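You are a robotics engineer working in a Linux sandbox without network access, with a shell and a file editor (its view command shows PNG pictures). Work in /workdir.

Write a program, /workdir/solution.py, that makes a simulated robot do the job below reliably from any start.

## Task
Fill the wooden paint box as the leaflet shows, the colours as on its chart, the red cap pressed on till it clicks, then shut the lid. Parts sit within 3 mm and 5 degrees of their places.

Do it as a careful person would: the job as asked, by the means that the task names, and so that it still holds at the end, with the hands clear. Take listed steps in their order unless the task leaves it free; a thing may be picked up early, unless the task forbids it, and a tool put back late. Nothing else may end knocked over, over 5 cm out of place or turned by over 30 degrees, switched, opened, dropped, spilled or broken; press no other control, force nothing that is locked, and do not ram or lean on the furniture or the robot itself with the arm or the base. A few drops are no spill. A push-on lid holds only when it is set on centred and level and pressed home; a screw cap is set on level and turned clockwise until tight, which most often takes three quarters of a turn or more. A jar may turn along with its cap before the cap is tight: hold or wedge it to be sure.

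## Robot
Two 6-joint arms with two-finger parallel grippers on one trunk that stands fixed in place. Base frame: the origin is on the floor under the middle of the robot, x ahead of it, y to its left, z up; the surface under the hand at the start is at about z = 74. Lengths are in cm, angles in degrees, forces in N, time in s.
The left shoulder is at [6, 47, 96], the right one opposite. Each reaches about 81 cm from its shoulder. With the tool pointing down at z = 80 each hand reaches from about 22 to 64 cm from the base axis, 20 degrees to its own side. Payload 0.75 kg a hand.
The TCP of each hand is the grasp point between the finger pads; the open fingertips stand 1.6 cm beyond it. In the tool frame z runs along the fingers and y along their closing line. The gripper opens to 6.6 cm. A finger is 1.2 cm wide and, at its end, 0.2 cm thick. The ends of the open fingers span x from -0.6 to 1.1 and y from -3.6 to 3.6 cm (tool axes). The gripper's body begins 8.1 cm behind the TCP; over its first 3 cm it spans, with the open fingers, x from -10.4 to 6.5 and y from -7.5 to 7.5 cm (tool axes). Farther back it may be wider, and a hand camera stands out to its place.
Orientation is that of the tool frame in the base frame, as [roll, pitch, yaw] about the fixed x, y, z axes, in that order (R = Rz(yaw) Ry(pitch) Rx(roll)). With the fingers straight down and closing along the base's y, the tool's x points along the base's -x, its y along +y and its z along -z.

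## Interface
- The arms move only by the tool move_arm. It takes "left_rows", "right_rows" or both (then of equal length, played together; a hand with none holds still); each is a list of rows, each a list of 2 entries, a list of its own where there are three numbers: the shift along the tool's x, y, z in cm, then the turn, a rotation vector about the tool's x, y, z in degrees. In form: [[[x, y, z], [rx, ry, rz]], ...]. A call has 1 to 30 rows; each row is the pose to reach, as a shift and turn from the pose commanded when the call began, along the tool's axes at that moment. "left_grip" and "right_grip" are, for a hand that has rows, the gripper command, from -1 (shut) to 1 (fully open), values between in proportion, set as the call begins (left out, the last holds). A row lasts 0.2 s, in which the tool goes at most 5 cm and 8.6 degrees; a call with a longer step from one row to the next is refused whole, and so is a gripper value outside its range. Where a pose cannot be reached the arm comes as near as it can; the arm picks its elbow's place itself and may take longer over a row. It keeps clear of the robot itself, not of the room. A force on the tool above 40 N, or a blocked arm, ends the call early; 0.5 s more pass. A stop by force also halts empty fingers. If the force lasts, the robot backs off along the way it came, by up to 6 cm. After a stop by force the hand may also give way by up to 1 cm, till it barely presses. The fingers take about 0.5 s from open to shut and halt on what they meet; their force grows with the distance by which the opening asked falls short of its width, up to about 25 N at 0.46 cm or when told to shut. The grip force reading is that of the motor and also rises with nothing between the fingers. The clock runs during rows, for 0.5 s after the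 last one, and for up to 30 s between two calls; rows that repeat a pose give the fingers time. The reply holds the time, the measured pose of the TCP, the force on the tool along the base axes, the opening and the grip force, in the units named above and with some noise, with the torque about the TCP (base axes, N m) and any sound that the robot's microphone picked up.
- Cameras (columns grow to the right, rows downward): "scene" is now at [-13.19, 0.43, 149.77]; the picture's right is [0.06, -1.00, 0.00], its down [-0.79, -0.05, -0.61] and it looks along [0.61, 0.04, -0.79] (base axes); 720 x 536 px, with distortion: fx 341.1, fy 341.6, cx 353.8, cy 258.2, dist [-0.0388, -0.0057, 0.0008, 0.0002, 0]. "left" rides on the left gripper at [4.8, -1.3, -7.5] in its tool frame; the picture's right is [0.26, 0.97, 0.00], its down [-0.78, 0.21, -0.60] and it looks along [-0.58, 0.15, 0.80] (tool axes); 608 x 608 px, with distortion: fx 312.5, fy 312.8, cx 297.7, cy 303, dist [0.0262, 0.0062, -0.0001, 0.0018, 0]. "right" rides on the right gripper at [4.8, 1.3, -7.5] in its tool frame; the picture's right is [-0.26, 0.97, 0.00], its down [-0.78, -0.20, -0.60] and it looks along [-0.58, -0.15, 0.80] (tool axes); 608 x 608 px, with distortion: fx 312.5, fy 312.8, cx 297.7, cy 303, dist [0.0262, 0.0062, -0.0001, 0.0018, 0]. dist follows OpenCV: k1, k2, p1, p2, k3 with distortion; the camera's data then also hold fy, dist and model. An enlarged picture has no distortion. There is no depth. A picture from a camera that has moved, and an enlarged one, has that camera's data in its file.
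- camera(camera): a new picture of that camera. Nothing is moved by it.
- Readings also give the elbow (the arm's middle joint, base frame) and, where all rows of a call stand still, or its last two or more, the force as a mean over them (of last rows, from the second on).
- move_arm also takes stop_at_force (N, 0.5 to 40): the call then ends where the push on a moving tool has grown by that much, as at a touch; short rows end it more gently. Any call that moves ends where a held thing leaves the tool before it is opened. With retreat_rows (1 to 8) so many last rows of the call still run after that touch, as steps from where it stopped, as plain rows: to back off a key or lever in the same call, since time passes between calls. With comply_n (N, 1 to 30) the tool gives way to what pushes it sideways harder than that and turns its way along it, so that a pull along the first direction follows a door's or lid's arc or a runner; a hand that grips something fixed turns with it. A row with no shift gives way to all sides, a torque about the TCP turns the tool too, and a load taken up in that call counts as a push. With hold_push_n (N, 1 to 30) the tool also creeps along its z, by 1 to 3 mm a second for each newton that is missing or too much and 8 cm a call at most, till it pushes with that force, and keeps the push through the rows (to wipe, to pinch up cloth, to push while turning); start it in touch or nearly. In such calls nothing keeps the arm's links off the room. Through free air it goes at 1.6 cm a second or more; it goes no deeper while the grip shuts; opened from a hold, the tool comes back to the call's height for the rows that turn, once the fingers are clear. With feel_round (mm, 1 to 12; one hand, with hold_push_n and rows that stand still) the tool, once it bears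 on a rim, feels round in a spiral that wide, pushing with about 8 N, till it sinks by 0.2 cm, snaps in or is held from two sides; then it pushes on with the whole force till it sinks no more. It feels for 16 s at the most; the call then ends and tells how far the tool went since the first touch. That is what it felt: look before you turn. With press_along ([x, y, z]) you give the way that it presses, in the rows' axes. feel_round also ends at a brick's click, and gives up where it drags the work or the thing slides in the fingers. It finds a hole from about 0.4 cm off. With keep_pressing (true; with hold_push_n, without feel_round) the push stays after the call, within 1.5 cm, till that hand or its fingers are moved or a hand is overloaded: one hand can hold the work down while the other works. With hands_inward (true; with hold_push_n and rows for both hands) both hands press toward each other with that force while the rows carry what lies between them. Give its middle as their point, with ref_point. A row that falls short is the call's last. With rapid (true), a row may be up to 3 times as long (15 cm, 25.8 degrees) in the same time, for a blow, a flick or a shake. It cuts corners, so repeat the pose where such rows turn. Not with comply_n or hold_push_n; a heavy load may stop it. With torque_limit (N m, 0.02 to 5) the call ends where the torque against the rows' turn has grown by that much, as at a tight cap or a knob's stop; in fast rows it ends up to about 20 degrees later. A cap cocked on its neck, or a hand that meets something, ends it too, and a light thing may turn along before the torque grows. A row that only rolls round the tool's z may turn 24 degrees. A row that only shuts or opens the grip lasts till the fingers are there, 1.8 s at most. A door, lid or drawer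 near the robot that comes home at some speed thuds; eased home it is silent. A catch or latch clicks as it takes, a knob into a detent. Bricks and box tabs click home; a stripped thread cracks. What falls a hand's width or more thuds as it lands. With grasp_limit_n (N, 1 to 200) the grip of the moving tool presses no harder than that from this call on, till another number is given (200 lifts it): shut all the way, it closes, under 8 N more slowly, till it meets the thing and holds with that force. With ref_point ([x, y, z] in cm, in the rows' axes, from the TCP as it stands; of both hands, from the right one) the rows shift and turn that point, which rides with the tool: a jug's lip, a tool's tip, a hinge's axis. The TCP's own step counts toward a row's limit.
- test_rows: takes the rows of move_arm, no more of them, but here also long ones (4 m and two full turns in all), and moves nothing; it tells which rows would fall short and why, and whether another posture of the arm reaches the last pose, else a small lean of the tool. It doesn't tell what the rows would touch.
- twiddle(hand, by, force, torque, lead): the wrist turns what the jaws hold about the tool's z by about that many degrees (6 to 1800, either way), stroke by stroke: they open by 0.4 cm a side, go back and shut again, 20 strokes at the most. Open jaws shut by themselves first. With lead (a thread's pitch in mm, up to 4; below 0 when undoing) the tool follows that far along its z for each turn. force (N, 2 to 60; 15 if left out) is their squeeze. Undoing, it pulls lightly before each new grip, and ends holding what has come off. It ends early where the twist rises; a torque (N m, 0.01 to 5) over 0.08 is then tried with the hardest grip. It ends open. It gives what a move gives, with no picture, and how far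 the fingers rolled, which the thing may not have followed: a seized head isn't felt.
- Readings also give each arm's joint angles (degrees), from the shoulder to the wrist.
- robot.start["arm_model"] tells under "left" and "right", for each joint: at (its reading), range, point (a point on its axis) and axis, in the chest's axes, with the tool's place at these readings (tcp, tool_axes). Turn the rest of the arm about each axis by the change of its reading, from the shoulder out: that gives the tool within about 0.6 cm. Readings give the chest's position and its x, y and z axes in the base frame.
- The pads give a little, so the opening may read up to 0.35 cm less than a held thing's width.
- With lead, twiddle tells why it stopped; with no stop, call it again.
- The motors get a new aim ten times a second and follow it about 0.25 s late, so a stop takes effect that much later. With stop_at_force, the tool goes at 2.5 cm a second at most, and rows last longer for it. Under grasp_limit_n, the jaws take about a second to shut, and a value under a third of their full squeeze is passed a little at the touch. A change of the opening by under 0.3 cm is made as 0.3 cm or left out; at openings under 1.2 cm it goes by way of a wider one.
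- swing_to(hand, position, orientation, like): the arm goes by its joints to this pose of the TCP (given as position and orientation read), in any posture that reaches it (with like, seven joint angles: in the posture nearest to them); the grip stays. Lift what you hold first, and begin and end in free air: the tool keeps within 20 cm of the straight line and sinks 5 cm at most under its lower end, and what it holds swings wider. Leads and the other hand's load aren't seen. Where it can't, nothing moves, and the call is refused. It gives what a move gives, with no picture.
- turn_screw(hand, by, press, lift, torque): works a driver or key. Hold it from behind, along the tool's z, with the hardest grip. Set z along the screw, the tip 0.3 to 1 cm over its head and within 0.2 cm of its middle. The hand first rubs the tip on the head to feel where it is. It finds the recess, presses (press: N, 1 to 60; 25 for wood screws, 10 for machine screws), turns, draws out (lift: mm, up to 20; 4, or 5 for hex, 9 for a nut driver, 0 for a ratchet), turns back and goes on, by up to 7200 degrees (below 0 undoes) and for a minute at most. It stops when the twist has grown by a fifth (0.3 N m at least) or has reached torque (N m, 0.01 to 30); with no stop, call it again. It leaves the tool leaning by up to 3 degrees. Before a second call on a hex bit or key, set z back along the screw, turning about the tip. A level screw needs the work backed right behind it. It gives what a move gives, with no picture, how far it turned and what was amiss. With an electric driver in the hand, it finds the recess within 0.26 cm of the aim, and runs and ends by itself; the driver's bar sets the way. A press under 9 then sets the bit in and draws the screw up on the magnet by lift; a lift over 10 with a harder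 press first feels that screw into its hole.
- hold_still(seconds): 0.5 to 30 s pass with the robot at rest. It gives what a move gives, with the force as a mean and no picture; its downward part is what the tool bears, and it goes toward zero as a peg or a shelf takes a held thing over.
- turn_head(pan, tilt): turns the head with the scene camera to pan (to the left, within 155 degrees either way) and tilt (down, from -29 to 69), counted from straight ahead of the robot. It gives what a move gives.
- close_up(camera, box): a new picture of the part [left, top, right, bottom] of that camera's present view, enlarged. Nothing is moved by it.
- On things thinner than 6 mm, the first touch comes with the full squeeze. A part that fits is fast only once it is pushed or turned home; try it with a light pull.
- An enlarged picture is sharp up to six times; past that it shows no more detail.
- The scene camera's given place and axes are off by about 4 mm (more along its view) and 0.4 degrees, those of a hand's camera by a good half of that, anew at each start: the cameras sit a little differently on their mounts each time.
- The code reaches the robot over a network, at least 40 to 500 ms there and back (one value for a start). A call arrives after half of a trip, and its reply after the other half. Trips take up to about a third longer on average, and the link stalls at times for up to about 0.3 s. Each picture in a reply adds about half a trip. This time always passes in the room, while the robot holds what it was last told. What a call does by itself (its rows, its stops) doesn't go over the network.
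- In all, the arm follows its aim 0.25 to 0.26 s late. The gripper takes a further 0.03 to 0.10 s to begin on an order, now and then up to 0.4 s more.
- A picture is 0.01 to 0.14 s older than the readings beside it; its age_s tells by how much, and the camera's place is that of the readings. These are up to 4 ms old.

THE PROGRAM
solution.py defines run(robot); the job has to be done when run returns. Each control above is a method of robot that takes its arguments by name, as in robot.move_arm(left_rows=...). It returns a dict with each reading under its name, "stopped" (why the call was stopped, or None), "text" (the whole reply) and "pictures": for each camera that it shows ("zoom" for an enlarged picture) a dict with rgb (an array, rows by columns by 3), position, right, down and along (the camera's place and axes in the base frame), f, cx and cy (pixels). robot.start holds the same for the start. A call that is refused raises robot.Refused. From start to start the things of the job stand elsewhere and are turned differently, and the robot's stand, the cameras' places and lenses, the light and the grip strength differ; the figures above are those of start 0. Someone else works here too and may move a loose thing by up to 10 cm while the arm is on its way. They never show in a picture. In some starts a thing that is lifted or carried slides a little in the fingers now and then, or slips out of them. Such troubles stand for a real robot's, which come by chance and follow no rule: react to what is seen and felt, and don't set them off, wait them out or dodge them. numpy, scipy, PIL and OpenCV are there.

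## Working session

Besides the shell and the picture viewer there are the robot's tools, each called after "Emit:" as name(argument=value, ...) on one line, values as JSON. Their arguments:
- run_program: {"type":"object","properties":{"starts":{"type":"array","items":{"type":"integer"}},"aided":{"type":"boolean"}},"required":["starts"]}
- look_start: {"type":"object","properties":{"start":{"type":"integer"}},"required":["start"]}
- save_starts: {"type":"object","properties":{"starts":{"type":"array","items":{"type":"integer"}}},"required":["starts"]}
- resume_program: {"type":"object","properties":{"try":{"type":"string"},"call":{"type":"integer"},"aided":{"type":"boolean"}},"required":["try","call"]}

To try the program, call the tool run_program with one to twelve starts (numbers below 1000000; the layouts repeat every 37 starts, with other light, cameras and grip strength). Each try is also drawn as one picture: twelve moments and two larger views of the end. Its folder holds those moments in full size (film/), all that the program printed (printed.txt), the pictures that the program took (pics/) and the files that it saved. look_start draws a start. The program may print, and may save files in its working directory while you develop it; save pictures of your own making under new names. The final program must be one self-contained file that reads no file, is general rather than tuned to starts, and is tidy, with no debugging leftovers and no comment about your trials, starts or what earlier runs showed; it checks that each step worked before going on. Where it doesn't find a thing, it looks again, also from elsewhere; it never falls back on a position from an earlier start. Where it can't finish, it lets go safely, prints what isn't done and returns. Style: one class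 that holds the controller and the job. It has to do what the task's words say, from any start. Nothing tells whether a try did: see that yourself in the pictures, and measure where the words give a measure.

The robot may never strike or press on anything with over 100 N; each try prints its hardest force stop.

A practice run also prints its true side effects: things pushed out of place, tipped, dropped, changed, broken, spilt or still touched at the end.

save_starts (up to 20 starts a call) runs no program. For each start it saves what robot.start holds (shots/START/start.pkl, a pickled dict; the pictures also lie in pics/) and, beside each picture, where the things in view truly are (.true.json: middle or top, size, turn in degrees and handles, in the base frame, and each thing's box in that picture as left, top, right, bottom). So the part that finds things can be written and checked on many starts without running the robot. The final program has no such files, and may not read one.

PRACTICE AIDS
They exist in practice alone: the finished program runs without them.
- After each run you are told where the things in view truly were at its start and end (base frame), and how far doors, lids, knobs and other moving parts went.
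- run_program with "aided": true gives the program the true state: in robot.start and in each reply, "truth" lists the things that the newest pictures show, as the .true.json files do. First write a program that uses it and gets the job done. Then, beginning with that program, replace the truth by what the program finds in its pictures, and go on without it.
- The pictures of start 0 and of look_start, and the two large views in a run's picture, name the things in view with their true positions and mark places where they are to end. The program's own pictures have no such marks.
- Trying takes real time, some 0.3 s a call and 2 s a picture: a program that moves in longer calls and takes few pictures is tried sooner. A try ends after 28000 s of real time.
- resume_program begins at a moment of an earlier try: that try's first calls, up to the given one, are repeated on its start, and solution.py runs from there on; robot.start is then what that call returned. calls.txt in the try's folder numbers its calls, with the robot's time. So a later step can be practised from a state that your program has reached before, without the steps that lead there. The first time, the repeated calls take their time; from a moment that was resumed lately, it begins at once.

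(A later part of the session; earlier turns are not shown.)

```bash
cd /workdir; cat src/40_parts.py; cat exp/common.py exp/e12.py tools/build.sh tools/blob.sh
```

```text
def solid(profile, core=(0, 0), frame=np.eye(4), step=0.08):
    """The edge model of a body whose level sections lie a radius outside a core rectangle.

    The profile runs from the underside's middle to the top's: rows of radius, height and the
    shade of the surface up to the next row (1 light, -1 dark, 0 either).
    """
    radius, height, shade = np.array(profile, float).T
    angles = np.radians(np.add.outer(np.arange(4) * 90, np.linspace(0, 90, 13)).ravel())
    out = np.column_stack([np.cos(angles), np.sin(angles), 0 * angles])
    centres = np.repeat([(i * core[0], j * core[1], 0) for i, j in ((1, 1), (-1, 1), (-1, -1), (1, -1))], 13, 0)
    corners = centres + radius[:, None, None] * out + height[:, None, None] * Z
    middle = unit(out + np.roll(out, -1, 0))
    normals = unit(np.diff(height)[:, None, None] * middle - np.diff(radius)[:, None, None] * Z)
    shades = np.broadcast_to(shade[:-1, None, None], normals.shape)
    rings = [corners[1:-1], np.roll(corners, -1, 1)[1:-1], normals[:-1], normals[1:], shades[:-1], shades[1:]]
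    ribs = [corners[:-1], corners[1:], np.roll(normals, 1, 1), normals, shades, shades]
    table = np.vstack([np.stack(edges, 2).reshape(-1, 6, 3) for edges in (rings, ribs)])
    ends = np.cumsum(norm(table[:, 1] - table[:, 0]))
    marks = np.arange(step / 2, ends[-1], step)
    index = np.searchsorted(ends, marks)
    start, end, normal1, normal2, shade1, shade2 = table[index].transpose(1, 0, 2)
    along = unit(end - start)
    points = end - (ends[index] - marks)[:, None] * along
    outward = unit(normal1 + normal2)
    marked = (shade1 != shade2)[:, 0] | ((normal1 * normal2).sum(1) < 0.6)
    onward = np.cross(outward, along) * np.sign(shade2 - shade1)

    def edges(eye):
        sight = unit(carry(inv(frame), eye) - points)
        front1, front2 = (normal1 * sight).sum(1) > 0, (normal2 * sight).sum(1) > 0
        lighter = np.where((front1 & front2)[:, None], onward, -outward * np.where(front1[:, None], shade1, shade2))
        probes = points + np.array([0.3, 0.7, 1.2])[:, None, None] * sight
        hidden = (norm(np.maximum(np.abs(probes[..., :2]) - core, 0))
                  < np.interp(probes[..., 2], height, radius, 0, 0) - 0.05).any(0)
        shown = ((front1 != front2) | front1 & marked) & ~hidden
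        return moved(frame, np.column_stack([points, along, lighter])[shown])

    return edges


def lying(radius):
    """The frame of a round part that lies along x."""
    return pose(radius * Z, turn(Y, 90))


def with_wells(body):
    """The mixing dish's edges: its body's and the rims of its two wells."""
    wells = np.vstack([ring(x, 0, 1.7, 1.32, count=60) for x in (-1.55, 1.55)])
    return lambda eye: np.vstack([body(eye), wells])


PAINTS = dict(yellow=(248, 224, 62), orange=(235, 133, 56), red=(209, 63, 62), pink=(236, 152, 183),
              purple=(124, 78, 177), blue=(57, 82, 206), teal=(57, 173, 174), green=(84, 163, 72),
              beige=(220, 187, 148), brown=(124, 78, 57), grey=(150, 155, 163), black=(55, 54, 55))
WHITE, BLACK, STEEL, CREAM = [(235, 235, 235)], [(60, 60, 64)], [(70, 71, 75), (130, 132, 136)], [(240, 235, 215)]
FOAM, RED = [(235, 190, 95), (250, 220, 135)], [(240, 80, 80), (240, 130, 130)]
SQUARE, ROUND = (0, 90, 180, 270), range(0, 360, 30)
LEANS = np.arange(-135, 136, 7.5)
PAN = Record(size=(2.4, 3.8, 1.7), period=180, azimuths=SQUARE, pinch=1.25, force=200,
             marks=[((0, y, 1.7), list(PAINTS.values())) for y in (-1, 1)],
             edges=solid([(0, 0, 0), (0.16, 0, 0), (0.16, 1.7, 1), (0.06, 1.7, -1), (0, 1.7, 0)], (1.04, 1.74)))
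PARTS = dict.fromkeys(COLOURS, PAN)
PARTS['pot'] = Record(size=(3.2, 3.2, 2.0), period=30, azimuths=ROUND, pinch=1.15, force=200,
                      marks=[((0, y, 2), STEEL) for y in (-0.6, 0.6)],
                      edges=solid([(0, 0, 0), (1.54, 0, 0), (1.59, 1.4, 1), (1.38, 1.4, 0), (1.38, 2, 1),
                                   (1.28, 2, -1), (0, 2, 0)]))
PARTS['pad'] = Record(size=(2.6, 3.8, 1.9), period=180, azimuths=SQUARE, pinch=1.15, force=4,
                      marks=[((0, y, 1.9), FOAM) for y in (-1.1, 0, 1.1)],
                      edges=solid([(0, 0, 0), (0.21, 0.09, 0), (0.3, 0.3, 0), (0.3, 1.6, 0), (0.21, 1.81, 0.1),
                                   (0, 1.9, 0.1), (-0.1, 1.9, 0)], (1.0, 1.6)))
PARTS['dish'] = Record(size=(6.6, 3.8, 1.7), period=180, azimuths=(0, 180), pinch=1.15, force=200,
                       marks=[((x, y, 1.7), WHITE) for x, y in ((0, 1.3), (0, -1.3), (2.7, 1.3), (-2.7, -1.3))],
                       edges=with_wells(solid([(0, 0, 1), (0.03, 0, 1), (0.03, 1.7, 1), (0, 1.7, 1)], (3.27, 1.87))))
PARTS['cap'] = Record(size=(3.3, 3.3, 1.0), period=30, azimuths=ROUND, pinch=0.5, force=200,
                      marks=[((x, y, 1), RED) for x, y in ((1, 0), (-0.5, 0.9), (-0.5, -0.9))],
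                      edges=solid([(0, 0, 0), (1.655, 0, 0), (1.655, 0.92, 0), (1.56, 1.02, 0.1), (0, 1.02, 0)]))
PARTS['vial'] = Record(size=(6.2, 1.8, 1.8), period=360, azimuths=(0, 180), pinch=0.65, force=200,
                       marks=[((-1.6, 0, 1.7), CREAM), ((0, 0, 1.7), CREAM), ((2.4, 0, 1.7), BLACK + STEEL)],
                       edges=solid([(0, -3.1, 0), (0.75, -3.1, 0), (0.9, -2.95, 0), (0.9, -2.25, 1), (0.9, 0.72, 0),
                                    (0.9, 1.26, 0), (0.7, 1.71, -1), (0.85, 1.71, -1), (0.85, 3.1, -1), (0, 3.1, 0)],
                                   frame=lying(0.9)))
PARTS['brush'] = Record(size=(15.4, 1.15, 1.15), period=360, azimuths=(0, 180), pinch=0.3, force=200,
                        marks=[((-3, 0, 0.6), STEEL), ((2, 0, 0.6), STEEL), ((4, 0, 0.9), WHITE + CREAM),
                               ((6, 0, 0.6), [(95, 70, 62)])],
                        edges=solid([(0, -7.7, -1), (0.36, -7.7, -1), (0.52, -5, -1), (0.575, -2, -1), (0.565, 2.97, 1),
                                     (0.47, 5, -1), (0.56, 5.9, -1), (0.3, 6.8, -1), (0.03, 7.7, 0)],
                                    frame=lying(0.575), step=0.15))


def colours_at(view, T, marks):
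    """The picture's colour at each of a part's marks."""
    patch = [(x, y, 0) for x, y in product((-0.15, 0, 0.15), repeat=2)]
    return np.median(sample(view.image, pixels(view, carry(T, [np.add(point, patch) for point, _ in marks]))), 1)


def discord(view, T, marks):
    """How far the picture's colours are from those of a part's marks."""
    return np.mean([min(0.6, unlike(np.array(colours), seen).min())
                    for seen, (_, colours) in zip(colours_at(view, T, marks), marks)])


def leeway(part, shifts, tilt, yaw):
    """How far a part may be off, without the turn that a round one doesn't show."""
    turns = (tilt * (part.period != 360), tilt, yaw * (part.period != 30))
    return freedom(pose(part.size[2] / 2 * Z), shifts, turns)


def sightings(tiles, part, count, taken):
    """The likeliest places of parts of one shape in tiles (view, area), but for the taken spots."""
    yaws = np.arange(0, part.period, 30 if part.period == 30 else min(7.5, 45 / part.size[0]))
    guesses, found, taken = [], [], list(taken)
    for view, area in tiles:
        guesses += search(view, lambda eye: part.edges(eye)[::3], area, TABLE + 0.5, yaws, 6, count, part.marks, part.size[2])
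    for guess in sorted(guesses, key=lambda guess: -guess.score):
        if len(found) < count and all(norm(guess.pose[:2, 3] - spot) > 2 for spot in taken):
            view = guess.view
            seen = fit(view, guess.pose, part.edges, leeway(part, (0.2, 0.2, 0.1), 0, 3))
            if seen.met < 0.8:
                tilted = fit(view, seen.pose, part.edges, leeway(part, (0.2, 0.2, 0.1), 10, 5))
                seen = tilted if tilted.met > seen.met + 0.1 else seen
            seen.colour = colours_at(view, seen.pose, part.marks).mean(0)
            seen.merit = seen.met + guess.score - 1.5 * discord(view, seen.pose, part.marks)
            found.append(seen)
            taken.append(seen.pose[:2, 3])
    return found


def grasp_of(part, azimuth, lean):
    """The tool's pose in a part's frame."""
    return tips_at(part.pinch * Z, leaning(azimuth, lean))


def width_in(part, grasp):
    """How wide a part is between the fingers."""
    return part.size[0] if part.period == 30 else part.size[np.abs(grasp[:3, 1]).argmax()]


def seat_of(name):
    """A part's pose in the box's frame once it is in its place."""
    if name == 'cap':
        return seat_of('pot') @ pose((PARTS['pot'].size[2] - NECK_HEIGHT) * Z)
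    return pose((*POCKETS[name][:2], -POCKET_DEPTH))


def way_of(name, corner):
    """The level direction in which a part is pushed to find the side of its place."""
    way = np.array([corner[0], corner[1] * (PARTS[name].period != 360), 0.0])
    return unit(way) if PARTS[name].period == 30 else way


def entry(name, corner, shift, depth, share=1.0):
    """A part's pose in the box's frame on its way in: one corner low, and shifted toward its stop.

    A part's low corner finds the pocket's wall ahead of it; the cap's low side hooks over the neck.
    """
    size, way = np.array(PARTS[name].size), way_of(name, corner)
    low, full = (-way, NECK_HEIGHT) if name == 'cap' else (way, POCKET_DEPTH)
    tilt = turn(np.cross(Z, low * ENTRY_RISE * (1.5 if name == 'cap' else 1) / size), np.degrees(share))
    return seat_of(name) @ pose(shift * way + (full - depth) * Z) @ about(low * size / 2, tilt)

import pickle, time, base64, zlib
np.set_printoptions(precision=2,suppress=True,linewidth=200)
def show(T): return f"{T[:3,3]} {np.round(rotvec(T),1)}"
class J(PaintBoxJob):
    n=0
    def truth(s,name):
        t=[t for t in s.state.get('truth',[]) if name in t['name']]
        return t[0] if t else None
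    def t(s): return s.state['clock']
    def dump(s,f):
        pickle.dump({k:v for k,v in vars(s).items() if k not in('robot','state','lenses','log')},open(f,'wb'))
    def say(s,*a):
        open('log.txt','a').write(f"{s.t():6.1f} #{s.n} "+' '.join(str(x) for x in a)+'\n')
    def call(s,control,**a):
        r=PaintBoxJob.call(s,control,**a); s.n+=1
        if r.get('stopped'): s.say('STOP',control,r['stopped'])
        if r.get('sound'): s.say('SOUND',r['sound'])
        return r
    def note(s,kind,name,*a):
        if kind in('sight','load','box','seated'):
            view,f,guess=a; d=inv(guess)@f.pose
            s.say(kind,name,show(d),'met %.2f n %d'%(f.met,f.count))
            im=view.image.clip(0,255).astype(np.uint8)[...,::-1].copy()
            if hasattr(f,'edges'):
                for p,h in zip(pixels(view,carry(f.pose,f.edges[:,:3])),f.hit): cv2.circle(im,tuple(int(x) for x in np.rint(p*8)),10,(0,255,0) if h else (0,0,255),-1,cv2.LINE_AA,3)
            cv2.imwrite(f'n{s.n:04d}_{kind}_{name}.jpg',im)
        elif kind=='stage':
            hand,what,corner=a; T=inv(s.box)@s.tool(hand)@inv(s.arms[hand].grasp); d=inv(seat_of(name))@T
            low=np.r_[corner or (0,0),0]*PARTS[name].size/2
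            s.say(what,name,corner,'corner',carry(d,low)-low-[0,0,.8],'rot',np.round(rotvec(d),1),'F',s.state[hand+'_contact_force'],'w',s.opening(hand))
        elif kind=='plan':
            p=a[0]; g=p.grasp; s.say('PLAN',name,p.hand,'az %.0f lean %.0f'%(np.degrees(np.arctan2(g[1,1],g[0,1]))+90,-np.degrees(np.arcsin(g[2,0]))),'cost %.1f'%p.cost,'stage',None if p.place is None else p.place[:2,3])
        elif kind=='grip': s.say(kind,name,show(a[0]))
        else: s.say(kind,name,*a)
def resumed(robot,blob):
    st=dict(robot.start); pics={}
    for c in ('scene','left','right'): r=robot.camera(camera=c); pics[c]=r['pictures'][c]
    st.update(r); st['pictures']=pics
    class R:
        start=st
        def __getattr__(s,k): return getattr(robot,k)
    j=J(R()); vars(j).update(pickle.loads(zlib.decompress(base64.b64decode(blob))))
    return j
def run(robot):
    j=resumed(robot,BLOB); j.home=j.box
    try:
        for name in ORDER[1:]:
            j.put_in(name); j.dump(f'state_{j.n}_{name}.pkl')
    except RuntimeError as e:
        print(e); return
    j.find_box(); hand='left'; j.say(show(j.box))
    def tool(a,lean): return j.box@tips_at(carry(lid_frame(a),TAB),leaning(270,lean))@pose(0.3*Z)
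    j.travel(hand,tool(112,35)@pose(-3*Z),opening=6.6); j.look(hand); j.sight_box(hand)
    j.settle(hand,tool(112,35)@pose(-1.5*Z)); j.look(hand); j.move(hand,tool(112,35),0.5); j.settle(hand,tool(112,35)); j.say(j.grip(hand,0,grasp_limit_n=8)); j.look(hand)
    j.dump(f'state_{j.n}_tab.pkl')
    j.play(hand,[tool(a,35) for a in range(110,59,-3)]); j.say(j.state['text']); j.look(hand); j.look('scene')
    j.grip(hand,5); j.say(j.state['text'][-200:]); j.look(hand); j.call('hold_still',seconds=2); j.say(j.state['text'][-200:]); j.look(hand); j.look('scene')
#!/bin/bash
# build.sh [experiment file]: joins the parts into solution.py
cd /workdir; cat src/*.py > lib.py; cp lib.py solution.py
if [ -n "$1" ]; then cat "$@" >> solution.py; fi
python3 -c "import ast;ast.parse(open('solution.py').read())"
#!/bin/bash
# blob.sh state.pkl -> exp/blob.py
python3 -c "
import sys,zlib,base64
print('BLOB='+repr(base64.b64encode(zlib.compress(open('$1','rb').read())).decode()))" > /workdir/exp/blob.py
```

```bash
cd /workdir; sed -n 1,370p src/60_job.py
```

```text
class PaintBoxJob:
    """The controller of both arms, and the job. A step that can't go on raises RuntimeError."""

    def __init__(self, robot):
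        self.robot = robot
        self.state = dict(robot.start)
        self.random = np.random.default_rng(0)
        self.lenses = {camera: view_of(picture) for camera, picture in robot.start['pictures'].items()}
        self.arms = {hand: Record(errors=np.zeros(len(ERROR_SPREAD)), mount=np.eye(4), aim=None, trim=np.zeros(6),
                                  camera=inv(self.reading(hand)) @ self.lenses[hand].pose,
                                  synced=False, load=None, grasp=None) for hand in HANDS}
        self.box = None
        self.home = None
        self.lid = LID_OPEN
        self.room = None
        self.poses = {}
        self.placed = []

    # Readings and pictures.

    def call(self, control, **arguments):
        try:
            self.state.update(getattr(self.robot, control)(**arguments))
        except self.robot.Refused as refusal:
            raise RuntimeError(f'{control} was refused: {refusal}') from None
        return self.state

    def reading(self, hand):
        axes = Rotation.from_euler('xyz', self.state[f'{hand}_orientation'], degrees=True)
        return pose(self.state[f'{hand}_position'], axes.as_matrix())

    def angles(self, hand, T=None):
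        """The joint readings now, or those at which the tool truly has the pose T."""
        return backward(hand, self.reading(hand)) if T is None else true_angles(hand, self.arms[hand].errors, T)

    def tool(self, hand):
        """Where the tool truly is."""
        return true_pose(hand, self.arms[hand].errors, self.angles(hand))

    def opening(self, hand):
        return self.state[f'{hand}_width']

    def lens(self, hand, tool):
        """A hand's camera as it stands with the tool at this pose."""
        arm = self.arms[hand]
        return Record(**{**vars(self.lenses[hand]), 'pose': tool @ arm.mount @ arm.camera})

    def look(self, camera, points=None):
        """A new picture with the camera's true pose, enlarged on the points if some are given."""
        if points is None:
            view = view_of(self.call('camera', camera=camera)['pictures'][camera])
        else:
            lens = self.lens(camera, self.tool(camera)) if camera in HANDS else self.lenses[camera]
            size = np.array(lens.image.shape[1::-1])
            uv = np.clip(pixels(lens, points), 0, size)
            half = size / 2 * np.clip((np.ptp(uv, axis=0) / size).max(), 1 / 6, 0.99)
            middle = np.clip((uv.min(0) + uv.max(0)) / 2, half, size - half)
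            box = [int(edge) for edge in np.r_[middle - half, middle + half]]
            view = view_of(self.call('close_up', camera=camera, box=box)['pictures']['zoom'])
        if camera in HANDS:
            arm = self.arms[camera]
            view.angles = backward(camera, view.pose @ inv(arm.camera))
            view.tool = true_pose(camera, arm.errors, view.angles)
            view.pose = view.tool @ arm.mount @ arm.camera
            view.hidden = mask_of(view, finger_shapes(view.tool, self.opening(camera)))
        return view

    # Moving.

    def sync(self, hand):
        """Makes the commanded pose a known one; the hand is in free air."""
        arm, q = self.arms[hand], self.angles(hand)
        arm.aim = forward(hand, q - droop(q)[0])
        self.call('swing_to', hand=hand, position=arm.aim[:3, 3].tolist(),
                  orientation=Rotation.from_matrix(arm.aim[:3, :3]).as_euler('xyz', degrees=True).tolist())
        arm.synced = True

    def send(self, hand, aims, opening=None, **options):
        """Plays commanded poses; tells why the arm stopped early, if it did."""
        arm = self.arms[hand]
        rows = [T for A, B in zip([arm.aim] + aims, aims) for T in between(A, B, 4.8, 8.2)]
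        if opening is not None:
            options[f'{hand}_grip'] = float(np.clip(2 * opening / FULL_OPENING - 1, -1, 1))
        for first in range(0, len(rows), 30):
            steps = [inv(arm.aim) @ T for T in rows[first:first + 30]]
            options[f'{hand}_rows'] = [[T[:3, 3].tolist(), rotvec(T).tolist()] for T in steps]
            stopped = self.call('move_arm', **options)['stopped']
            if stopped:
                arm.aim, arm.synced = self.reading(hand), False
                return stopped
            arm.aim = rows[first:first + 30][-1]
        return None

    def play(self, hand, poses, pushes=None, **options):
        """Takes the true tool through the poses, allowing for the joints' droop and friction."""
        arm, q = self.arms[hand], self.angles(hand)
        sense, aims = np.zeros(6), []
        for i, T in enumerate(poses):
            goal = self.angles(hand, T)
            if pushes is not None:
                goal = goal + give(hand, goal, pushes[i])
            sense = np.where(np.abs(goal - q) > 0.04, np.clip((goal - q) / 0.15, -1, 1), sense)
            sag, band = droop(goal)
            aims.append(forward(hand, goal - sag + sense * band + arm.trim))
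            q = goal
        return self.send(hand, aims, **options)

    def move(self, hand, T, step=2.5, **options):
        """Goes straight to a pose."""
        return self.play(hand, between(self.tool(hand), T, step, 2.2 * step), **options)

    def settle(self, hand, T, within=0.12, tries=4):
        """Brings the fingertips to a pose in free air by the readings; tells how far off they are."""
        arm = self.arms[hand]
        for attempt in range(tries + 1):
            error = inv(T) @ self.tool(hand)
            off = max(norm(carry(error, TIP) - TIP), 0.12 * norm(rotvec(error)))
            if off < within or attempt == tries or self.move(hand, T):
                return off
            arm.trim += np.clip(0.5 * (self.angles(hand, T) - self.angles(hand)), -0.3, 0.3)

    def grip(self, hand, opening, **options):
        """Opens or shuts the fingers where the hand is."""
        self.send(hand, [self.arms[hand].aim] * 3, opening, **options)
        return self.opening(hand)

    def obstacles(self, *but):
        """The plinth, the box's halves and the parts, as blocks."""
        blocks = [plinth()]
        if self.box is not None:
            blocks += box_blocks(self.box, self.lid)
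        poses = {**self.poses, **{name: self.box @ seat_of(name) for name in self.placed}}
        return blocks + [(T, PARTS[name].size) for name, T in poses.items() if name not in but]

    def outline(self, hand):
        """Points on the gripper and on what it holds, in the tool frame."""
        arm = self.arms[hand]
        points = list(gripper_points(self.opening(hand)))
        if arm.load:
            points.append(carry(inv(arm.grasp), hull_points(PARTS[arm.load].size)))
        return np.vstack(points)

    def free_run(self, hand, path, points, blocks, margin, start=None, spare=1.0):
        """How many of these poses the arm can pass smoothly, with the points clear of the blocks."""
        last = start
        for done, T in enumerate(path):
            q = self.angles(hand, T)
            if (slack(q) < spare or last is not None and np.abs(q - last).max() > 40
                    or gap(np.vstack([carry(T, points), forearm_points(hand, q)]), blocks) < margin):
                return done
            last = q
        return len(path)

    def route(self, hand, goal, floor):
        """A free way up, across with nothing lower than the floor, and down to the goal."""
        start, points, blocks = self.tool(hand), self.outline(hand), self.obstacles(self.arms[hand].load)
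        margin = 0.7 if self.arms[hand].errors.any() else 2.5
        near_start, near_goal = (min(margin, gap(carry(T, points), blocks) - 0.15) for T in (start, goal))
        spare = min(0.0, slack(self.angles(hand)) - 0.5)
        middle = (start[:2, 3] + goal[:2, 3]) / 2
        vias = [None] + list(middle + self.random.uniform((-22, -18), (8, 18), (40, 2)))

        def length(option):
            rise, via, spin = option
            spots = np.array([start[:2, 3]] + [via] * (via is not None) + [goal[:2, 3]])
            return norm(np.diff(spots, axis=0)).sum() + 5 * rise + 0.01 * abs(spin)

        options = [(rise, via, spin) for rise in (0, 1, 3, 8, 14, 20) for via in vias for spin in (0, 360, -360)]
        for rise, via, spin in sorted(options, key=length):
            a, b = (drawn_in(hand, raised(T, max(0, floor + rise - carry(T, points)[:, 2].min()))) for T in (start, goal))
            path = [start]
            for leg, room in ((between(start, a), near_start),
                              ([drawn_in(hand, T) for T in sweep(a, b, via, spin)], min(near_start, near_goal)),
                              (between(b, goal), near_goal)):
                if self.free_run(hand, leg, points, blocks, room, self.angles(hand, path[-1]), spare) < len(leg):
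                    break
                path += leg
            else:
                return path[1:]
        raise RuntimeError(f'the {hand} arm has no free way')

    def travel(self, hand, goal, floor=TABLE + 5, **options):
        """Goes to a pose by a free way."""
        arm = self.arms[hand]
        if not arm.synced:
            self.sync(hand)
        arm.trim[:] = 0
        stopped = self.play(hand, self.route(hand, goal, floor), **options)
        if stopped:
            raise RuntimeError(f'the {hand} arm was stopped on its way: {stopped}')

    def park(self, hand):
        """Takes an arm out of the scene camera's view and out of the other arm's way."""
        goal = pose((27, -SENSE[hand] * 58, 101), leaning(180, -10))
        if norm(self.tool(hand)[:3, 3] - goal[:3, 3]) > 4:
            self.travel(hand, goal, TABLE + 8)

    # Finding the box, and by it the arms' errors.

    def deck_model(self, step=0.25):
        """The edge model of the box's lower half with the parts that are in it."""
        def edges(eye):
            found = [deck_edges(eye, self.placed, step)]
            for name in self.placed:
                own = moved(seat_of(name), PARTS[name].edges(eye - seat_of(name)[:3, 3]))
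                found.append(own[own[:, 2] > 0.1][::int(step / 0.05)])
            found = np.vstack(found)
            for name in self.placed:
                found = found[~behind(found[:, :3], eye, seat_of(name), PARTS[name].size, -0.15)]
            return found

        return edges

    def find_box(self):
        """Finds the box in the scene camera's view, with both arms out of the way."""
        for hand in HANDS:
            self.park(hand)
        for area in ((25, 70, -24, 20), (20, 75, -50, 0), (20, 75, 0, 50)):
            view = self.look('scene', np.array([(x, y, DECK) for x in area[:2] for y in np.add(area[2:], (-8, 8))]))
            guesses = search(view, self.deck_model(0.7), area, DECK, np.arange(0, 360, 3), 4)
            fits = [fit(view, guess.pose, self.deck_model(), freedom(np.eye(4), (0.3, 0.3, 0), (0, 0, 2)))
                    for guess in guesses]
            best = max(fits, key=lambda found: found.count)
            if best.met > 0.45:
                self.box = best.pose
                return view
        raise RuntimeError('the box is not to be seen')

    def viewpoints(self, hand, count):
        """Tool poses above the lid's height from which the deck shows, as unlike each other as may be."""
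        options, body = [], np.vstack(gripper_points(FULL_OPENING))
        deck = deck_edges(20 * Z, step=1.5)[:, :3]
        for _ in range(4000):
            x, y, z, azimuth, lean, roll = self.random.uniform((-20, -20, 21, 0, -15, -20), (10, 20, 26, 360, 40, 20))
            T = pose(self.box[:3, 3] + (x, y, z), leaning(azimuth, lean) @ turn(X, roll))
            q = self.angles(hand, T)
            if slack(q) < 4 or abs(q[3]) > 70 or carry(T, body)[:, 2].min() < DECK + 18:
                continue
            lens = self.lens(hand, T)
            uv = pixels(lens, carry(self.box, deck))
            free = inside(lens, uv, 30) & ((uv[:, 1] < 210) | (np.abs(uv[:, 0] - 304) < 90))
            free &= ~behind(carry(self.box, deck), lens.pose[:3, 3], *box_blocks(self.box)[1], 0.5)
            options.append((free.mean(), q * (2, 1, 1, 1.5, 1.5, 0.7), T))
        options = sorted(options, key=lambda option: -option[0])[:max(4 * count, len(options) // 5)]
        chosen = options[:1]
        while len(chosen) < min(count, len(options)):
            chosen.append(max(options, key=lambda option: min(norm(option[1] - q) for _, q, _ in chosen)))
        return [T for _, _, T in sorted(chosen, key=lambda option: option[1][5])]

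    def calibrate(self, hand):
        """Learns how the camera sits by the fingers, and the arm's errors by views of the box."""
        arm = self.arms[hand]
        for _ in range(3):
            box, sightings, mounts = self.box, [], []
            for T in self.viewpoints(hand, 7):
                self.travel(hand, T, DECK + 18, opening=FULL_OPENING)
                view = self.look(hand)
                found = fit(view, box, self.deck_model(), freedom(inv(box) @ view.tool, 0.6, 3.5))
                if found.met > 0.6:
                    sightings.append((view.angles, inv(view.pose) @ found.pose))
                del view.hidden
                view.pose = arm.camera
                fingers = fit(view, np.eye(4), finger_edges, freedom(arm.camera, (0.17, 0.17, 0.25), 0.25))
                if fingers.met > 0.7:
                    mounts.append(np.r_[fingers.pose[:3, 3], rotvec(fingers.pose)])
            self.find_box()
            if len(sightings) < 5 or not mounts or shift_between(box, self.box) > 0.5:
                continue
            middle = np.median(mounts, 0)
            mount = inv(pose(middle[:3], turn(middle[3:])))

            def misses(errors):
                poses = [inv(box) @ true_pose(hand, errors, q) @ mount @ arm.camera @ seen for q, seen in sightings]
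                return np.array([np.r_[T[:3, 3] / 0.08, rotvec(T) / 0.2] for T in poses])

            errors = least_squares(lambda e: np.r_[misses(e).ravel(), e / ERROR_SPREAD], arm.errors,
                                   loss='soft_l1', f_scale=2).x
            if (np.abs(misses(errors)).max(1) < 3).sum() >= 5:
                arm.errors, arm.mount = errors, mount
                return
        raise RuntimeError(f'the {hand} arm could not be calibrated')

    def sight_box(self, hand, view=None):
        """Corrects the box's pose from a hand's camera; tells whether the box was where it should be."""
        view = view or self.look(hand)
        near = inv(self.box) @ view.tool @ pose(TIP)
        found = fit(view, self.box, self.deck_model(0.15), freedom(pose(near[:3, 3] * (1, 1, 0)), (0.4, 0.4, 0.15), (0.3, 0.3, 1.5)))
        self.note('box', 'box', view, found, self.box)
        if found.met < 0.62 or found.count < 60:
            return False
        self.box = found.pose
        return True

    # Bringing the box within both arms' reach.

    def survey_room(self):
        """Finds the table's free stretch round the box: its front edge, its right and left limits."""
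        view, scale = self.look('scene'), 3
        x, y = self.box[:2, 3]
        points, image, _ = plan_view(view, (15, x + 14, y - 32, y + 32), TABLE, scale)
        flat_points, eye = points.reshape(-1, 3), view.pose[:3, 3]
        hidden = np.any([behind(flat_points, eye, *block, 1.2) for block in box_blocks(self.box)], 0)
        hidden = hidden.reshape(points.shape[:2])
        hue = np.log(cv2.medianBlur(image, 5) + 8)
        hue -= hue.mean(2, keepdims=True)
        beside = cv2.dilate(hidden.astype(np.uint8), np.ones((5 * scale,) * 2)).astype(bool) & ~hidden
        colours = hue[beside][::5]
        mat = colours[(norm(colours[:, None] - colours[::5]) < 0.08).sum(1).argmax()]
        share = hue @ mat / (mat @ mat)
        free = (share > 0.5) & (norm(hue - share[..., None] * mat) < 0.6 * norm(mat))
        xs, ys = points[:, 0, 0], points[0, :, 1]
        rows = (free | hidden)[:, np.abs(ys - y) < 10].mean(1) > 0.6
        front = xs[np.convolve(rows, np.ones(2 * scale), 'valid').argmax()]
        within = (xs > front + 3) & (xs < front + 30)
        taken = (~free & ~hidden)[within].mean(0) > 0.12
        right, left = ys[taken & (ys < y - 6)].max(initial=y - 25), ys[taken & (ys > y + 6)].min(initial=y + 25)
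        self.room = Record(front=front, right=right, left=left)

    def in_room(self, x, y, yaw):
        """The box's pose nearest to this one that stands well on the table and clear of everything."""
        base, lid = (carry(T, hull_points(size)) for T, size in box_blocks(flat(0, 0, DECK, yaw)))
        points = np.vstack([base, lid])
        sides = points[points[:, 2] < DECK + 0.5, 1]
        low, high = self.room.right + 1 - sides.min(), self.room.left - 1 - sides.max()
        weight = (base.mean(0) + lid.mean(0)) / 2
        x = max(x, self.room.front + 8 - min(weight[0], 0), PLINTH_FRONT + 4 - points[points[:, 2] < PLINTH_TOP + 2, 0].min())
        return flat(x, np.clip(y, low, high) if low < high else (low + high) / 2, DECK, yaw)

    def box_path(self, goal):
        """The poses through which the box slides to the goal: first toward the robot, then round."""
        here = flat(*self.box[:2, 3], DECK, yaw_of(self.box))
        yaw, spin = yaw_of(here), wrap(yaw_of(goal) - yaw_of(here))
        turning = [self.in_room(*goal[:2, 3], yaw + share * spin) for share in np.linspace(0, 1, int(abs(spin) / 5) + 2)]
        path = [here]
        for T in turning:
            path += between(path[-1], T, 1.5)
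        return path[1:]

    def best_stroke(self, path):
        """The hand and the hold that take the box farthest along the path."""
        best, lid = None, box_blocks(np.eye(4))[1:]
        for (x, y), azimuths, span in pinches():
            points = np.vstack(gripper_points(span + 1.6))
            for azimuth, lean, hand in product(azimuths, (-15, 0, 10, 20, 30, 38), HANDS):
                hold = tips_at((x, y, 0.45 * np.sin(np.radians(abs(lean))) - 0.6), leaning(azimuth, lean))
                if gap(carry(hold, points), lid) < 1.0 or slack(self.angles(hand, raised(self.box @ hold, 4))) < 1:
                    continue
                done, last = -1, None
                for box in [self.box] + path:
                    if not self.free_run(hand, [box @ hold], points, [plinth(), box_blocks(box)[1]], 1.0, last):
                        break
                    done, last = done + 1, self.angles(hand, box @ hold)
                merit = done - 0.2 * np.hypot(x, y - 3) - 0.04 * abs(lean - 10)
                if done > 0 and (best is None or merit > best.merit):
                    best = Record(merit=merit, hand=hand, hold=hold, span=span, path=path[:done])
        if best is None:
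            raise RuntimeError('the box is out of reach')
        return best

    def slide_box(self, stroke):
        """Takes hold of the box and slides it along a stroke."""
        hand, hold, arm = stroke.hand, stroke.hold, self.arms[stroke.hand]
        planned = self.box
        self.travel(hand, raised(self.box @ hold, 3.5), opening=min(stroke.span + 1.8, FULL_OPENING))
        if not self.sight_box(hand) or shift_between(planned, self.box) > 1.5:
            return
        self.settle(hand, raised(self.box @ hold, 1.0), 0.2)
        self.move(hand, self.box @ hold, 0.5)
        self.settle(hand, self.box @ hold, 0.15, 2)
        if abs(self.grip(hand, 0, grasp_limit_n=200) - stroke.span) < 0.5:
```

```bash
cd /workdir; sed -n 370,722p src/60_job.py
```

```text
        if abs(self.grip(hand, 0, grasp_limit_n=200) - stroke.span) < 0.5:
            hold = raised(inv(self.box) @ self.tool(hand), 0.25)
            for first in range(0, len(stroke.path) + 6, 3):
                poses = [box @ hold for box in stroke.path[first:first + 3] or stroke.path[-1:]]
                if self.play(hand, poses) or abs(self.opening(hand) - stroke.span) > 0.6:
                    break
                arm.trim = np.clip(arm.trim + 0.5 * (self.angles(hand, poses[-1]) - self.angles(hand)), -3, 3)
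        arm.trim[:] = 0
        self.box = self.tool(hand) @ inv(hold)
        self.move(hand, self.tool(hand))
        self.grip(hand, stroke.span + 1.2)
        self.move(hand, drawn_in(hand, raised(self.tool(hand), 3)), 1)

    def fetch_box(self, goal):
        """Slides the box to where both arms can work in it."""
        for _ in range(10):
            off = inv(goal) @ self.box
            if norm(off[:2, 3]) < 1.5 and abs(yaw_of(off)) < 6:
                return
            self.slide_box(self.best_stroke(self.box_path(goal)))
            self.find_box()

    # Finding the parts.

    def assign(self, tiles, names):
        """Notes where these parts lie, as far as the tiles show them."""
        for name in names:
            self.poses.pop(name, None)
        for group in [[name for name in names if name in COLOURS]] + [[name] for name in names if name not in COLOURS]:
            if not group:
                continue
            taken = [T[:2, 3] for T, _ in self.obstacles()[3:]]
            found = sightings(tiles, PARTS[group[0]], len(group) + 3, taken)
            merits = np.array([[seen.merit - (1.5 * unlike(seen.colour, PAINTS[name]) if name in PAINTS else 0)
                                for seen in found] for name in group])
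            for i, j in zip(*linear_sum_assignment(np.maximum(merits, 0.4), maximize=True)):
                if merits[i, j] > 0.45:
                    self.poses[group[i]] = found[j].pose

    def survey(self, names, area=None):
        """Looks for parts with the scene camera, all over the mat if no area is given."""
        self.find_box()
        front, back, right, left = area or (self.room.front - 3, self.room.front + 35, self.room.right - 35, self.room.left + 32)
        xs, ys = np.linspace(front, back, int((back - front) / 25) + 2), np.linspace(right, left, int((left - right) / 27) + 2)
        lid, tiles = box_blocks(self.box)[1], []
        for near, far in zip(xs, xs[1:]):
            for start, end in zip(ys, ys[1:]):
                view = self.look('scene', np.array(list(product((near - 3, far + 3), (start - 3, end + 3), [DECK]))))
                view.hidden = mask_of(view, [carry(lid[0], hull_points(lid[1]))])
                tiles.append((view, (near, far, start, end)))
        self.assign(tiles, names)

    def look_at(self, hand, T, size, margin):
        """A hand camera's picture, enlarged on a block and a margin round it."""
        return self.look(hand, carry(raised(T, -margin / 2), hull_points(np.add(size, (2 * margin, 2 * margin, margin)))))

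    def sight_part(self, hand, name, off):
        """Corrects a loose part's pose from a hand's camera; tells whether it lies about where it should."""
        part, guess = PARTS[name], self.poses[name]
        view = self.look_at(hand, guess, part.size, 0.6 + 2.5 * off)
        found = fit(view, guess, part.edges, leeway(part, off, 1, 8 * off))
        again = fit(view, found.pose, part.edges, leeway(part, 0.4 * off, 20 * off, 6 * off))
        found = again if again.met > found.met + 0.04 else found
        self.note('sight', name, view, found, guess)
        if found.met < 0.5 or found.count < 30 or shift_between(guess, found.pose, 0) > 4 * off + 0.3:
            return False
        self.poses[name] = found.pose
        return True

    def note(self, *what):
        pass

    # Choosing how to take hold.

    def strain(self, hand, poses, points, blocks):
        """What speaks against these tool poses: joints near their ends, things near the gripper."""
        cost = 0.0
        for T in poses:
            q = self.angles(hand, T)
            if slack(q) < 2:
                return np.inf
            fingers, body = (carry(T, part) for part in points)
            wide = min(gap(np.vstack([body, forearm_points(hand, q)]), blocks), body[:, 2].min() - TABLE - 1)
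            close = min(gap(fingers, blocks), fingers[:, 2].min() - TABLE)
            if wide < 0.3 or close < -0.15:
                return np.inf
            cost = max(cost, 6 * np.exp(-slack(q) / 8) + 4 * max(0, 1.3 - wide) + 12 * max(0, 0.35 - close))
        return cost

    def hold_costs(self, name, T=None):
        """The cost of each hold (hand, azimuth, lean) on a part that lies at T, or that goes into the box."""
        part, blocks = PARTS[name], self.obstacles(name)
        costs = np.full((2, len(part.azimuths), len(LEANS)), np.inf)
        for (i, hand), (j, azimuth), (k, lean) in product(*map(enumerate, (HANDS, part.azimuths, LEANS))):
            grasp = grasp_of(part, azimuth, lean)
            tool = (self.box @ seat_of(name) if T is None else T) @ grasp
            if tool[2, 2] > -0.68 or abs(tool[2, 1]) > 0.55 or slack(self.angles(hand, raised(tool, 4))) < 0:
                continue
            if T is None:
                costs[i, j, k] = self.best_corner(hand, name, grasp)[0]
            else:
                costs[i, j, k] = self.strain(hand, [tool], gripper_points(width_in(part, grasp) + 0.9), blocks)
            costs[i, j, k] += (lean / 25) ** 2 / 2 + 6 * (1 + tool[2, 2])
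        return costs

    def best_corner(self, hand, name, grasp):
        """The cost of taking a part into its place in this grasp, and the corner that should go first."""
        points = gripper_points(width_in(PARTS[name], grasp) + 0.2)
        blocks = self.obstacles(name, 'pot' if name == 'cap' else name)
        del blocks[1]
        drift = self.box[:3, :3].T @ (self.box[:3, 3] - self.home[:3, 3])
        options = []
        for corner in product((1, -1), repeat=2):
            poses = [self.box @ entry(name, corner, *stage) @ grasp for stage in ((-0.3, 0.3, 1), (0.05, 0.6, 0.4))]
            options.append((self.strain(hand, poses, points, blocks) + 0.15 * way_of(name, corner) @ drift, corner))
        return min(options)

    def resting_places(self, name, count):
        """Poses on the bare mat, clear of the box, where a part may be put down on its way."""
        part, T, room, places = PARTS[name], self.poses[name], self.room, []
        attitudes = [np.eye(4)] + [pose(R=T)] * int(tilt_of(T) > 60)
        for _ in range(40 * count):
            x, y, yaw = self.random.uniform((room.front + 2, room.right, 0), (room.front + 30, room.left, 360))
            place = flat(x, y, TABLE, yaw) @ attitudes[len(places) % len(attitudes)]
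            points = carry(place, hull_points(part.size))
            if (len(places) < count and gap(points, self.obstacles(name)) > 2.5 and points[:, 0].min() > room.front
                    and room.right + 1.5 < points[:, 1].min() and points[:, 1].max() < room.left - 1.5):
                places.append(raised(place, TABLE - points[:, 2].min()))
        return places

    def plan(self, name):
        """The hand and grasp for a part, and where to put it down first if no grasp takes it into the box."""
        part, T = PARTS[name], self.poses[name]
        step = 360 // len(part.azimuths)

        def link(here, there):
            costs = np.array([np.roll(here, -yaw // step, 1) + there for yaw in range(0, 360, part.period)])
            return costs.min(), np.unravel_index(costs.argmin(), costs.shape)

        start, end = self.hold_costs(name, T), self.hold_costs(name)
        cost, choice, place = *link(start, end), None
        if cost > 16:
            places = self.resting_places(name, 30)
            tables = [self.hold_costs(name, place) for place in places]
            last = [link(table, end)[0] for table in tables]
            for table, spot, direct in zip(tables, places, last):
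                onward = min([direct] + [link(table, other)[0] + 6 + rest for other, rest in zip(tables, last)])
                first, how = link(start, table)
                if first + 6 + onward < cost:
                    cost, choice, place = first + 6 + onward, how, spot
        if cost == np.inf:
            raise RuntimeError(f'no hold was found for the {name}')
        turned, hand, azimuth, lean = choice
        self.poses[name] = T @ flat(0, 0, 0, turned * part.period)
        return Record(hand=HANDS[hand], grasp=grasp_of(part, part.azimuths[azimuth], LEANS[lean]), place=place, cost=cost)

    # Taking a part and putting it in.

    def approach(self, name):
        """Brings a hand over a part and measures the part from there; gives the plan that fits it."""
        for _ in range(3):
            plan = self.plan(name)
            self.note('plan', name, plan)
            hand, points = plan.hand, gripper_points(width_in(PARTS[name], plan.grasp) + 0.9)
            self.park(HANDS[hand == 'left'])
            self.travel(hand, raised(self.poses[name] @ plan.grasp, 4), TABLE + 4, opening=FULL_OPENING)
            if not self.sight_part(hand, name, 0.5):
                raise RuntimeError(f'the {name} is not where it was')
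            fingers = carry(self.poses[name] @ plan.grasp, points[0])
            for other, T in list(self.poses.items()):
                if other != name and gap(fingers, [(T, PARTS[other].size)]) < 0.9:
                    self.sight_part(hand, other, 0.4)
            if self.strain(hand, [self.poses[name] @ plan.grasp], points, self.obstacles(name)) < 8:
                break
        return plan

    def take(self, name, hand, grasp):
        """Picks a part up from close above it."""
        part, arm, blocks = PARTS[name], self.arms[hand], self.obstacles(name)
        width = width_in(part, grasp)
        opening = max(width + np.array([0.9, 1.2, 1.6]), key=lambda opening: min(
            (opening - width) / 2, gap(carry(self.poses[name] @ grasp, gripper_points(opening)[0]), blocks)))
        self.move(hand, raised(self.poses[name] @ grasp, 1.6), opening=opening)
        if not self.sight_part(hand, name, 0.15):
            raise RuntimeError(f'the {name} has moved')
        goal = self.poses[name] @ grasp
        self.settle(hand, raised(goal, 1.0), 0.2, 2)
        self.move(hand, goal, 0.5)
        if self.settle(hand, goal, 0.15, 3) > 0.4:
            raise RuntimeError(f'the fingers did not get round the {name}')
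        held = inv(self.tool(hand)) @ self.poses[name]
        self.note('grip', name, inv(goal) @ self.tool(hand))
        if not 0.6 * width < self.grip(hand, 0, grasp_limit_n=part.force) < width + 0.3:
            self.grip(hand, opening)
            raise RuntimeError(f'the {name} was not gripped')
        if part.period != 30:
            held = about(TIP, turn(np.degrees(np.cross(held[:3, :3] @ grasp[:3, 1], Y)))) @ held
        arm.load, arm.grasp = name, inv(pose(-carry(held, part.pinch * Z)[1] * Y) @ held)
        if self.move(hand, drawn_in(hand, raised(self.tool(hand), 3)), 1.0):
            raise RuntimeError(f'the {name} was lost')

    def sight_load(self, hand, view):
        """Measures how the held part sits in the fingers."""
        arm, part = self.arms[hand], PARTS[self.arms[hand].load]
        guess = view.tool @ inv(arm.grasp)
        found = fit(view, guess, part.edges, leeway(part, 0.08, 2, 1))
        if found.met < 0.7:
            slid = fit(view, guess, part.edges, leeway(part, 0.3, 8, 4))
            found = slid if slid.met > found.met + 0.08 else found
        self.note('load', arm.load, view, found, guess)
        if found.met < 0.4:
            raise RuntimeError(f'the {arm.load} does not sit in the fingers as it should')
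        arm.grasp = inv(found.pose) @ view.tool

    def sight_pocket(self, hand):
        """Measures the held part and the box round its place in one picture."""
        arm = self.arms[hand]
        size = PARTS[arm.load].size
        view = self.look_at(hand, self.box @ seat_of(arm.load), size, 3.5)
        self.sight_load(hand, view)
        view.hidden = np.maximum(view.hidden, mask_of(view, [carry(view.tool @ inv(arm.grasp), hull_points(size))]))
        if not self.sight_box(hand, view):
            raise RuntimeError('the box is not where it was')

    def let_go(self, hand, play):
        """Opens the fingers a little, with no push left on them, and lifts the hand off."""
        arm = self.arms[hand]
        name, self.poses[arm.load] = arm.load, self.tool(hand) @ inv(arm.grasp)
        arm.trim[:] = 0
        self.move(hand, self.tool(hand))
        self.grip(hand, width_in(PARTS[name], arm.grasp) + 2 * play)
        arm.load = None
        self.move(hand, raised(self.tool(hand), 1.2), 0.4)
        self.move(hand, drawn_in(hand, raised(self.tool(hand), 2.5)), opening=FULL_OPENING)

    def set_down(self, hand, place):
        """Puts the held part down on the mat."""
        arm = self.arms[hand]
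        self.travel(hand, raised(place @ arm.grasp, 2), TABLE + 4)
        self.sight_load(hand, self.look_at(hand, self.tool(hand) @ inv(arm.grasp), PARTS[arm.load].size, 1))
        self.move(hand, raised(place @ arm.grasp, -0.4), 0.4)
        self.let_go(hand, 0.5)

    def insert(self, hand):
        """Puts the held part into its place: one corner goes in and is pushed to its stop, the rest follows."""
        arm, name = self.arms[hand], self.arms[hand].load
        corner = self.best_corner(hand, name, arm.grasp)[1]
        stages = [(-0.3, depth, 1, 0, 0) for depth in (-0.1, 0.1, 0.3, 0.3)]
        stages += [(shift, 0.3, 1, push, 0) for shift, push in ((-0.15, 0.3), (0, 0.6), (0.12, 0.9), (0.12, 0.9), (0.12, 0.9))]
        stages += [(0.12, 0.3 + 0.5 * share, 1 - share, 0.9, 2.5 * share) for share in np.arange(1, 9) / 8]
        stages += [(0.05, 0.8, 0, 0.5, 4), (0, 0.8, 0, 0, 4)]

        def tool(*stage):
            return self.box @ entry(name, corner, *stage) @ arm.grasp

        self.travel(hand, tool(-0.3, -1.6), TABLE + 4)
        for _ in range(3):
            self.sight_pocket(hand)
            self.settle(hand, tool(-0.3, -0.3), 0.15, 3)
            way = self.box[:3, :3] @ way_of(name, corner)
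            self.play(hand, [tool(*stage[:3]) for stage in stages], [side * way - down * Z for *_, side, down in stages])
            self.note('stage', name, hand, 'seat', corner)
            off = inv(self.box @ seat_of(name)) @ self.tool(hand) @ inv(arm.grasp)
            if off[2, 3] < (0.5 if name == 'cap' else 0.4):
                self.box = self.box @ pose(off[:3, 3] * (1, 1, 0))
                if name == 'cap':
                    self.press(hand, self.tool(hand))
                return self.let_go(hand, 0.25)
            arm.trim[:] = 0
            self.move(hand, raised(self.tool(hand), 1.5), 0.6)
        raise RuntimeError(f'the {name} does not go into its place')

    def press(self, hand, T):
        """Presses down ever harder from a pose; tells whether something clicked."""
        for forces in ((3, 6, 9, 12, 15), (17, 19, 21, 23), (25, 27, 29, 31)):
            stopped = self.play(hand, [T] * len(forces), [-force * Z for force in forces])
            self.note('press', 'cap', show(inv(T) @ self.tool(hand)), self.state['text'][-200:].replace(chr(10), ' '), self.state[hand + '_contact_force'])
            if stopped or 'click' in self.state['text']:
                break
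        return 'click' in self.state['text']

    def seated(self, hand, name):
        """Looks whether a part sits in its place."""
        part, seat = PARTS[name], seat_of(name)
        view = self.look_at(hand, self.box @ seat, part.size, 3.5)
        if not self.sight_box(hand, view):
            raise RuntimeError('the box is not where it was')

        def upper(eye):
            edges = part.edges(eye)
            return edges[edges[:, 2] + seat[2, 3] > 0.1]

        found = fit(view, self.box @ seat, upper, leeway(part, 0.15, 4, 2))
        self.note('seated', name, view, found, self.box @ seat)
        off = inv(self.box @ seat) @ found.pose
        self.poses[name] = found.pose
        return found.met > 0.5 and norm(off[:3, 3]) < 0.25 and norm(rotvec(off)) < 4

    def recover(self, name):
        """Frees the hands after a setback, and looks for the part again."""
        for hand, arm in self.arms.items():
            if arm.load and self.opening(hand) < 0.4:
                self.poses[name], arm.load = self.tool(hand) @ inv(arm.grasp), None
            if self.tool(hand)[2, 3] < DECK + 5:
                self.move(hand, drawn_in(hand, raised(self.tool(hand), 3)), 1.0)
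            if arm.load:
                self.set_down(hand, min(self.resting_places(name, 30), key=lambda place: self.strain(
                    hand, [place @ arm.grasp], gripper_points(self.opening(hand) + 1), self.obstacles(name))))
        if name in self.poses:
            x, y = self.poses[name][:2, 3]
            self.survey([name], (x - 12, x + 12, y - 13, y + 13))
        if name not in self.poses:
            self.survey([name])

    def put_in(self, name):
        """Takes a part to its place in the box, and starts anew from wherever it is after a setback."""
        for _ in range(8):
            try:
                if name not in self.poses:
                    raise RuntimeError(f'the {name} is not to be seen')
                plan = self.approach(name)
                self.take(name, plan.hand, plan.grasp)
                if plan.place is not None:
                    self.set_down(plan.hand, plan.place)
                    continue
                self.insert(plan.hand)
                if self.seated(plan.hand, name):
                    self.placed.append(name)
                    del self.poses[name]
                    return
                if not self.sight_part(plan.hand, name, 0.4):
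                    raise RuntimeError(f'the {name} does not sit in its place')
            except RuntimeError as setback:
                print(f'Trying again: {setback}.')
                self.note('ERR', name, setback)
                self.recover(name)
        raise RuntimeError(f'the {name} could not be put in')

    # Shutting the lid.

    def lid_path(self, x, side_lean, first_roll, last_roll):
        """Lid angles, openings and tool poses (box frame) that straddle the lid's edge and let it down."""
        steps = []
        for angle in np.r_[np.arange(LID_OPEN, 9, -4), 8, 6, 4, 3, 2, 1]:
            roll = np.clip(90 - angle, first_roll, last_roll)
            R = turn(X, roll) @ leaning(0, side_lean[1]) if side_lean[0] > 0 else turn(X, roll) @ leaning(180, side_lean[1])
            edge = carry(lid_frame(angle), (x, -BOX_WIDTH, 0))
            down, across = turn(X, roll) @ -Z, turn(X, roll) @ Y
            depth = min(1.8, edge[2] / -down[2] - 0.2)
            opening = 3.6 if angle > 60 else 6.0
            steps.append(Record(angle=angle, opening=opening, pose=tips_at(edge + depth * down + (opening / 2 - 0.3 * (angle > 75)) * across, R)))
        return steps
```

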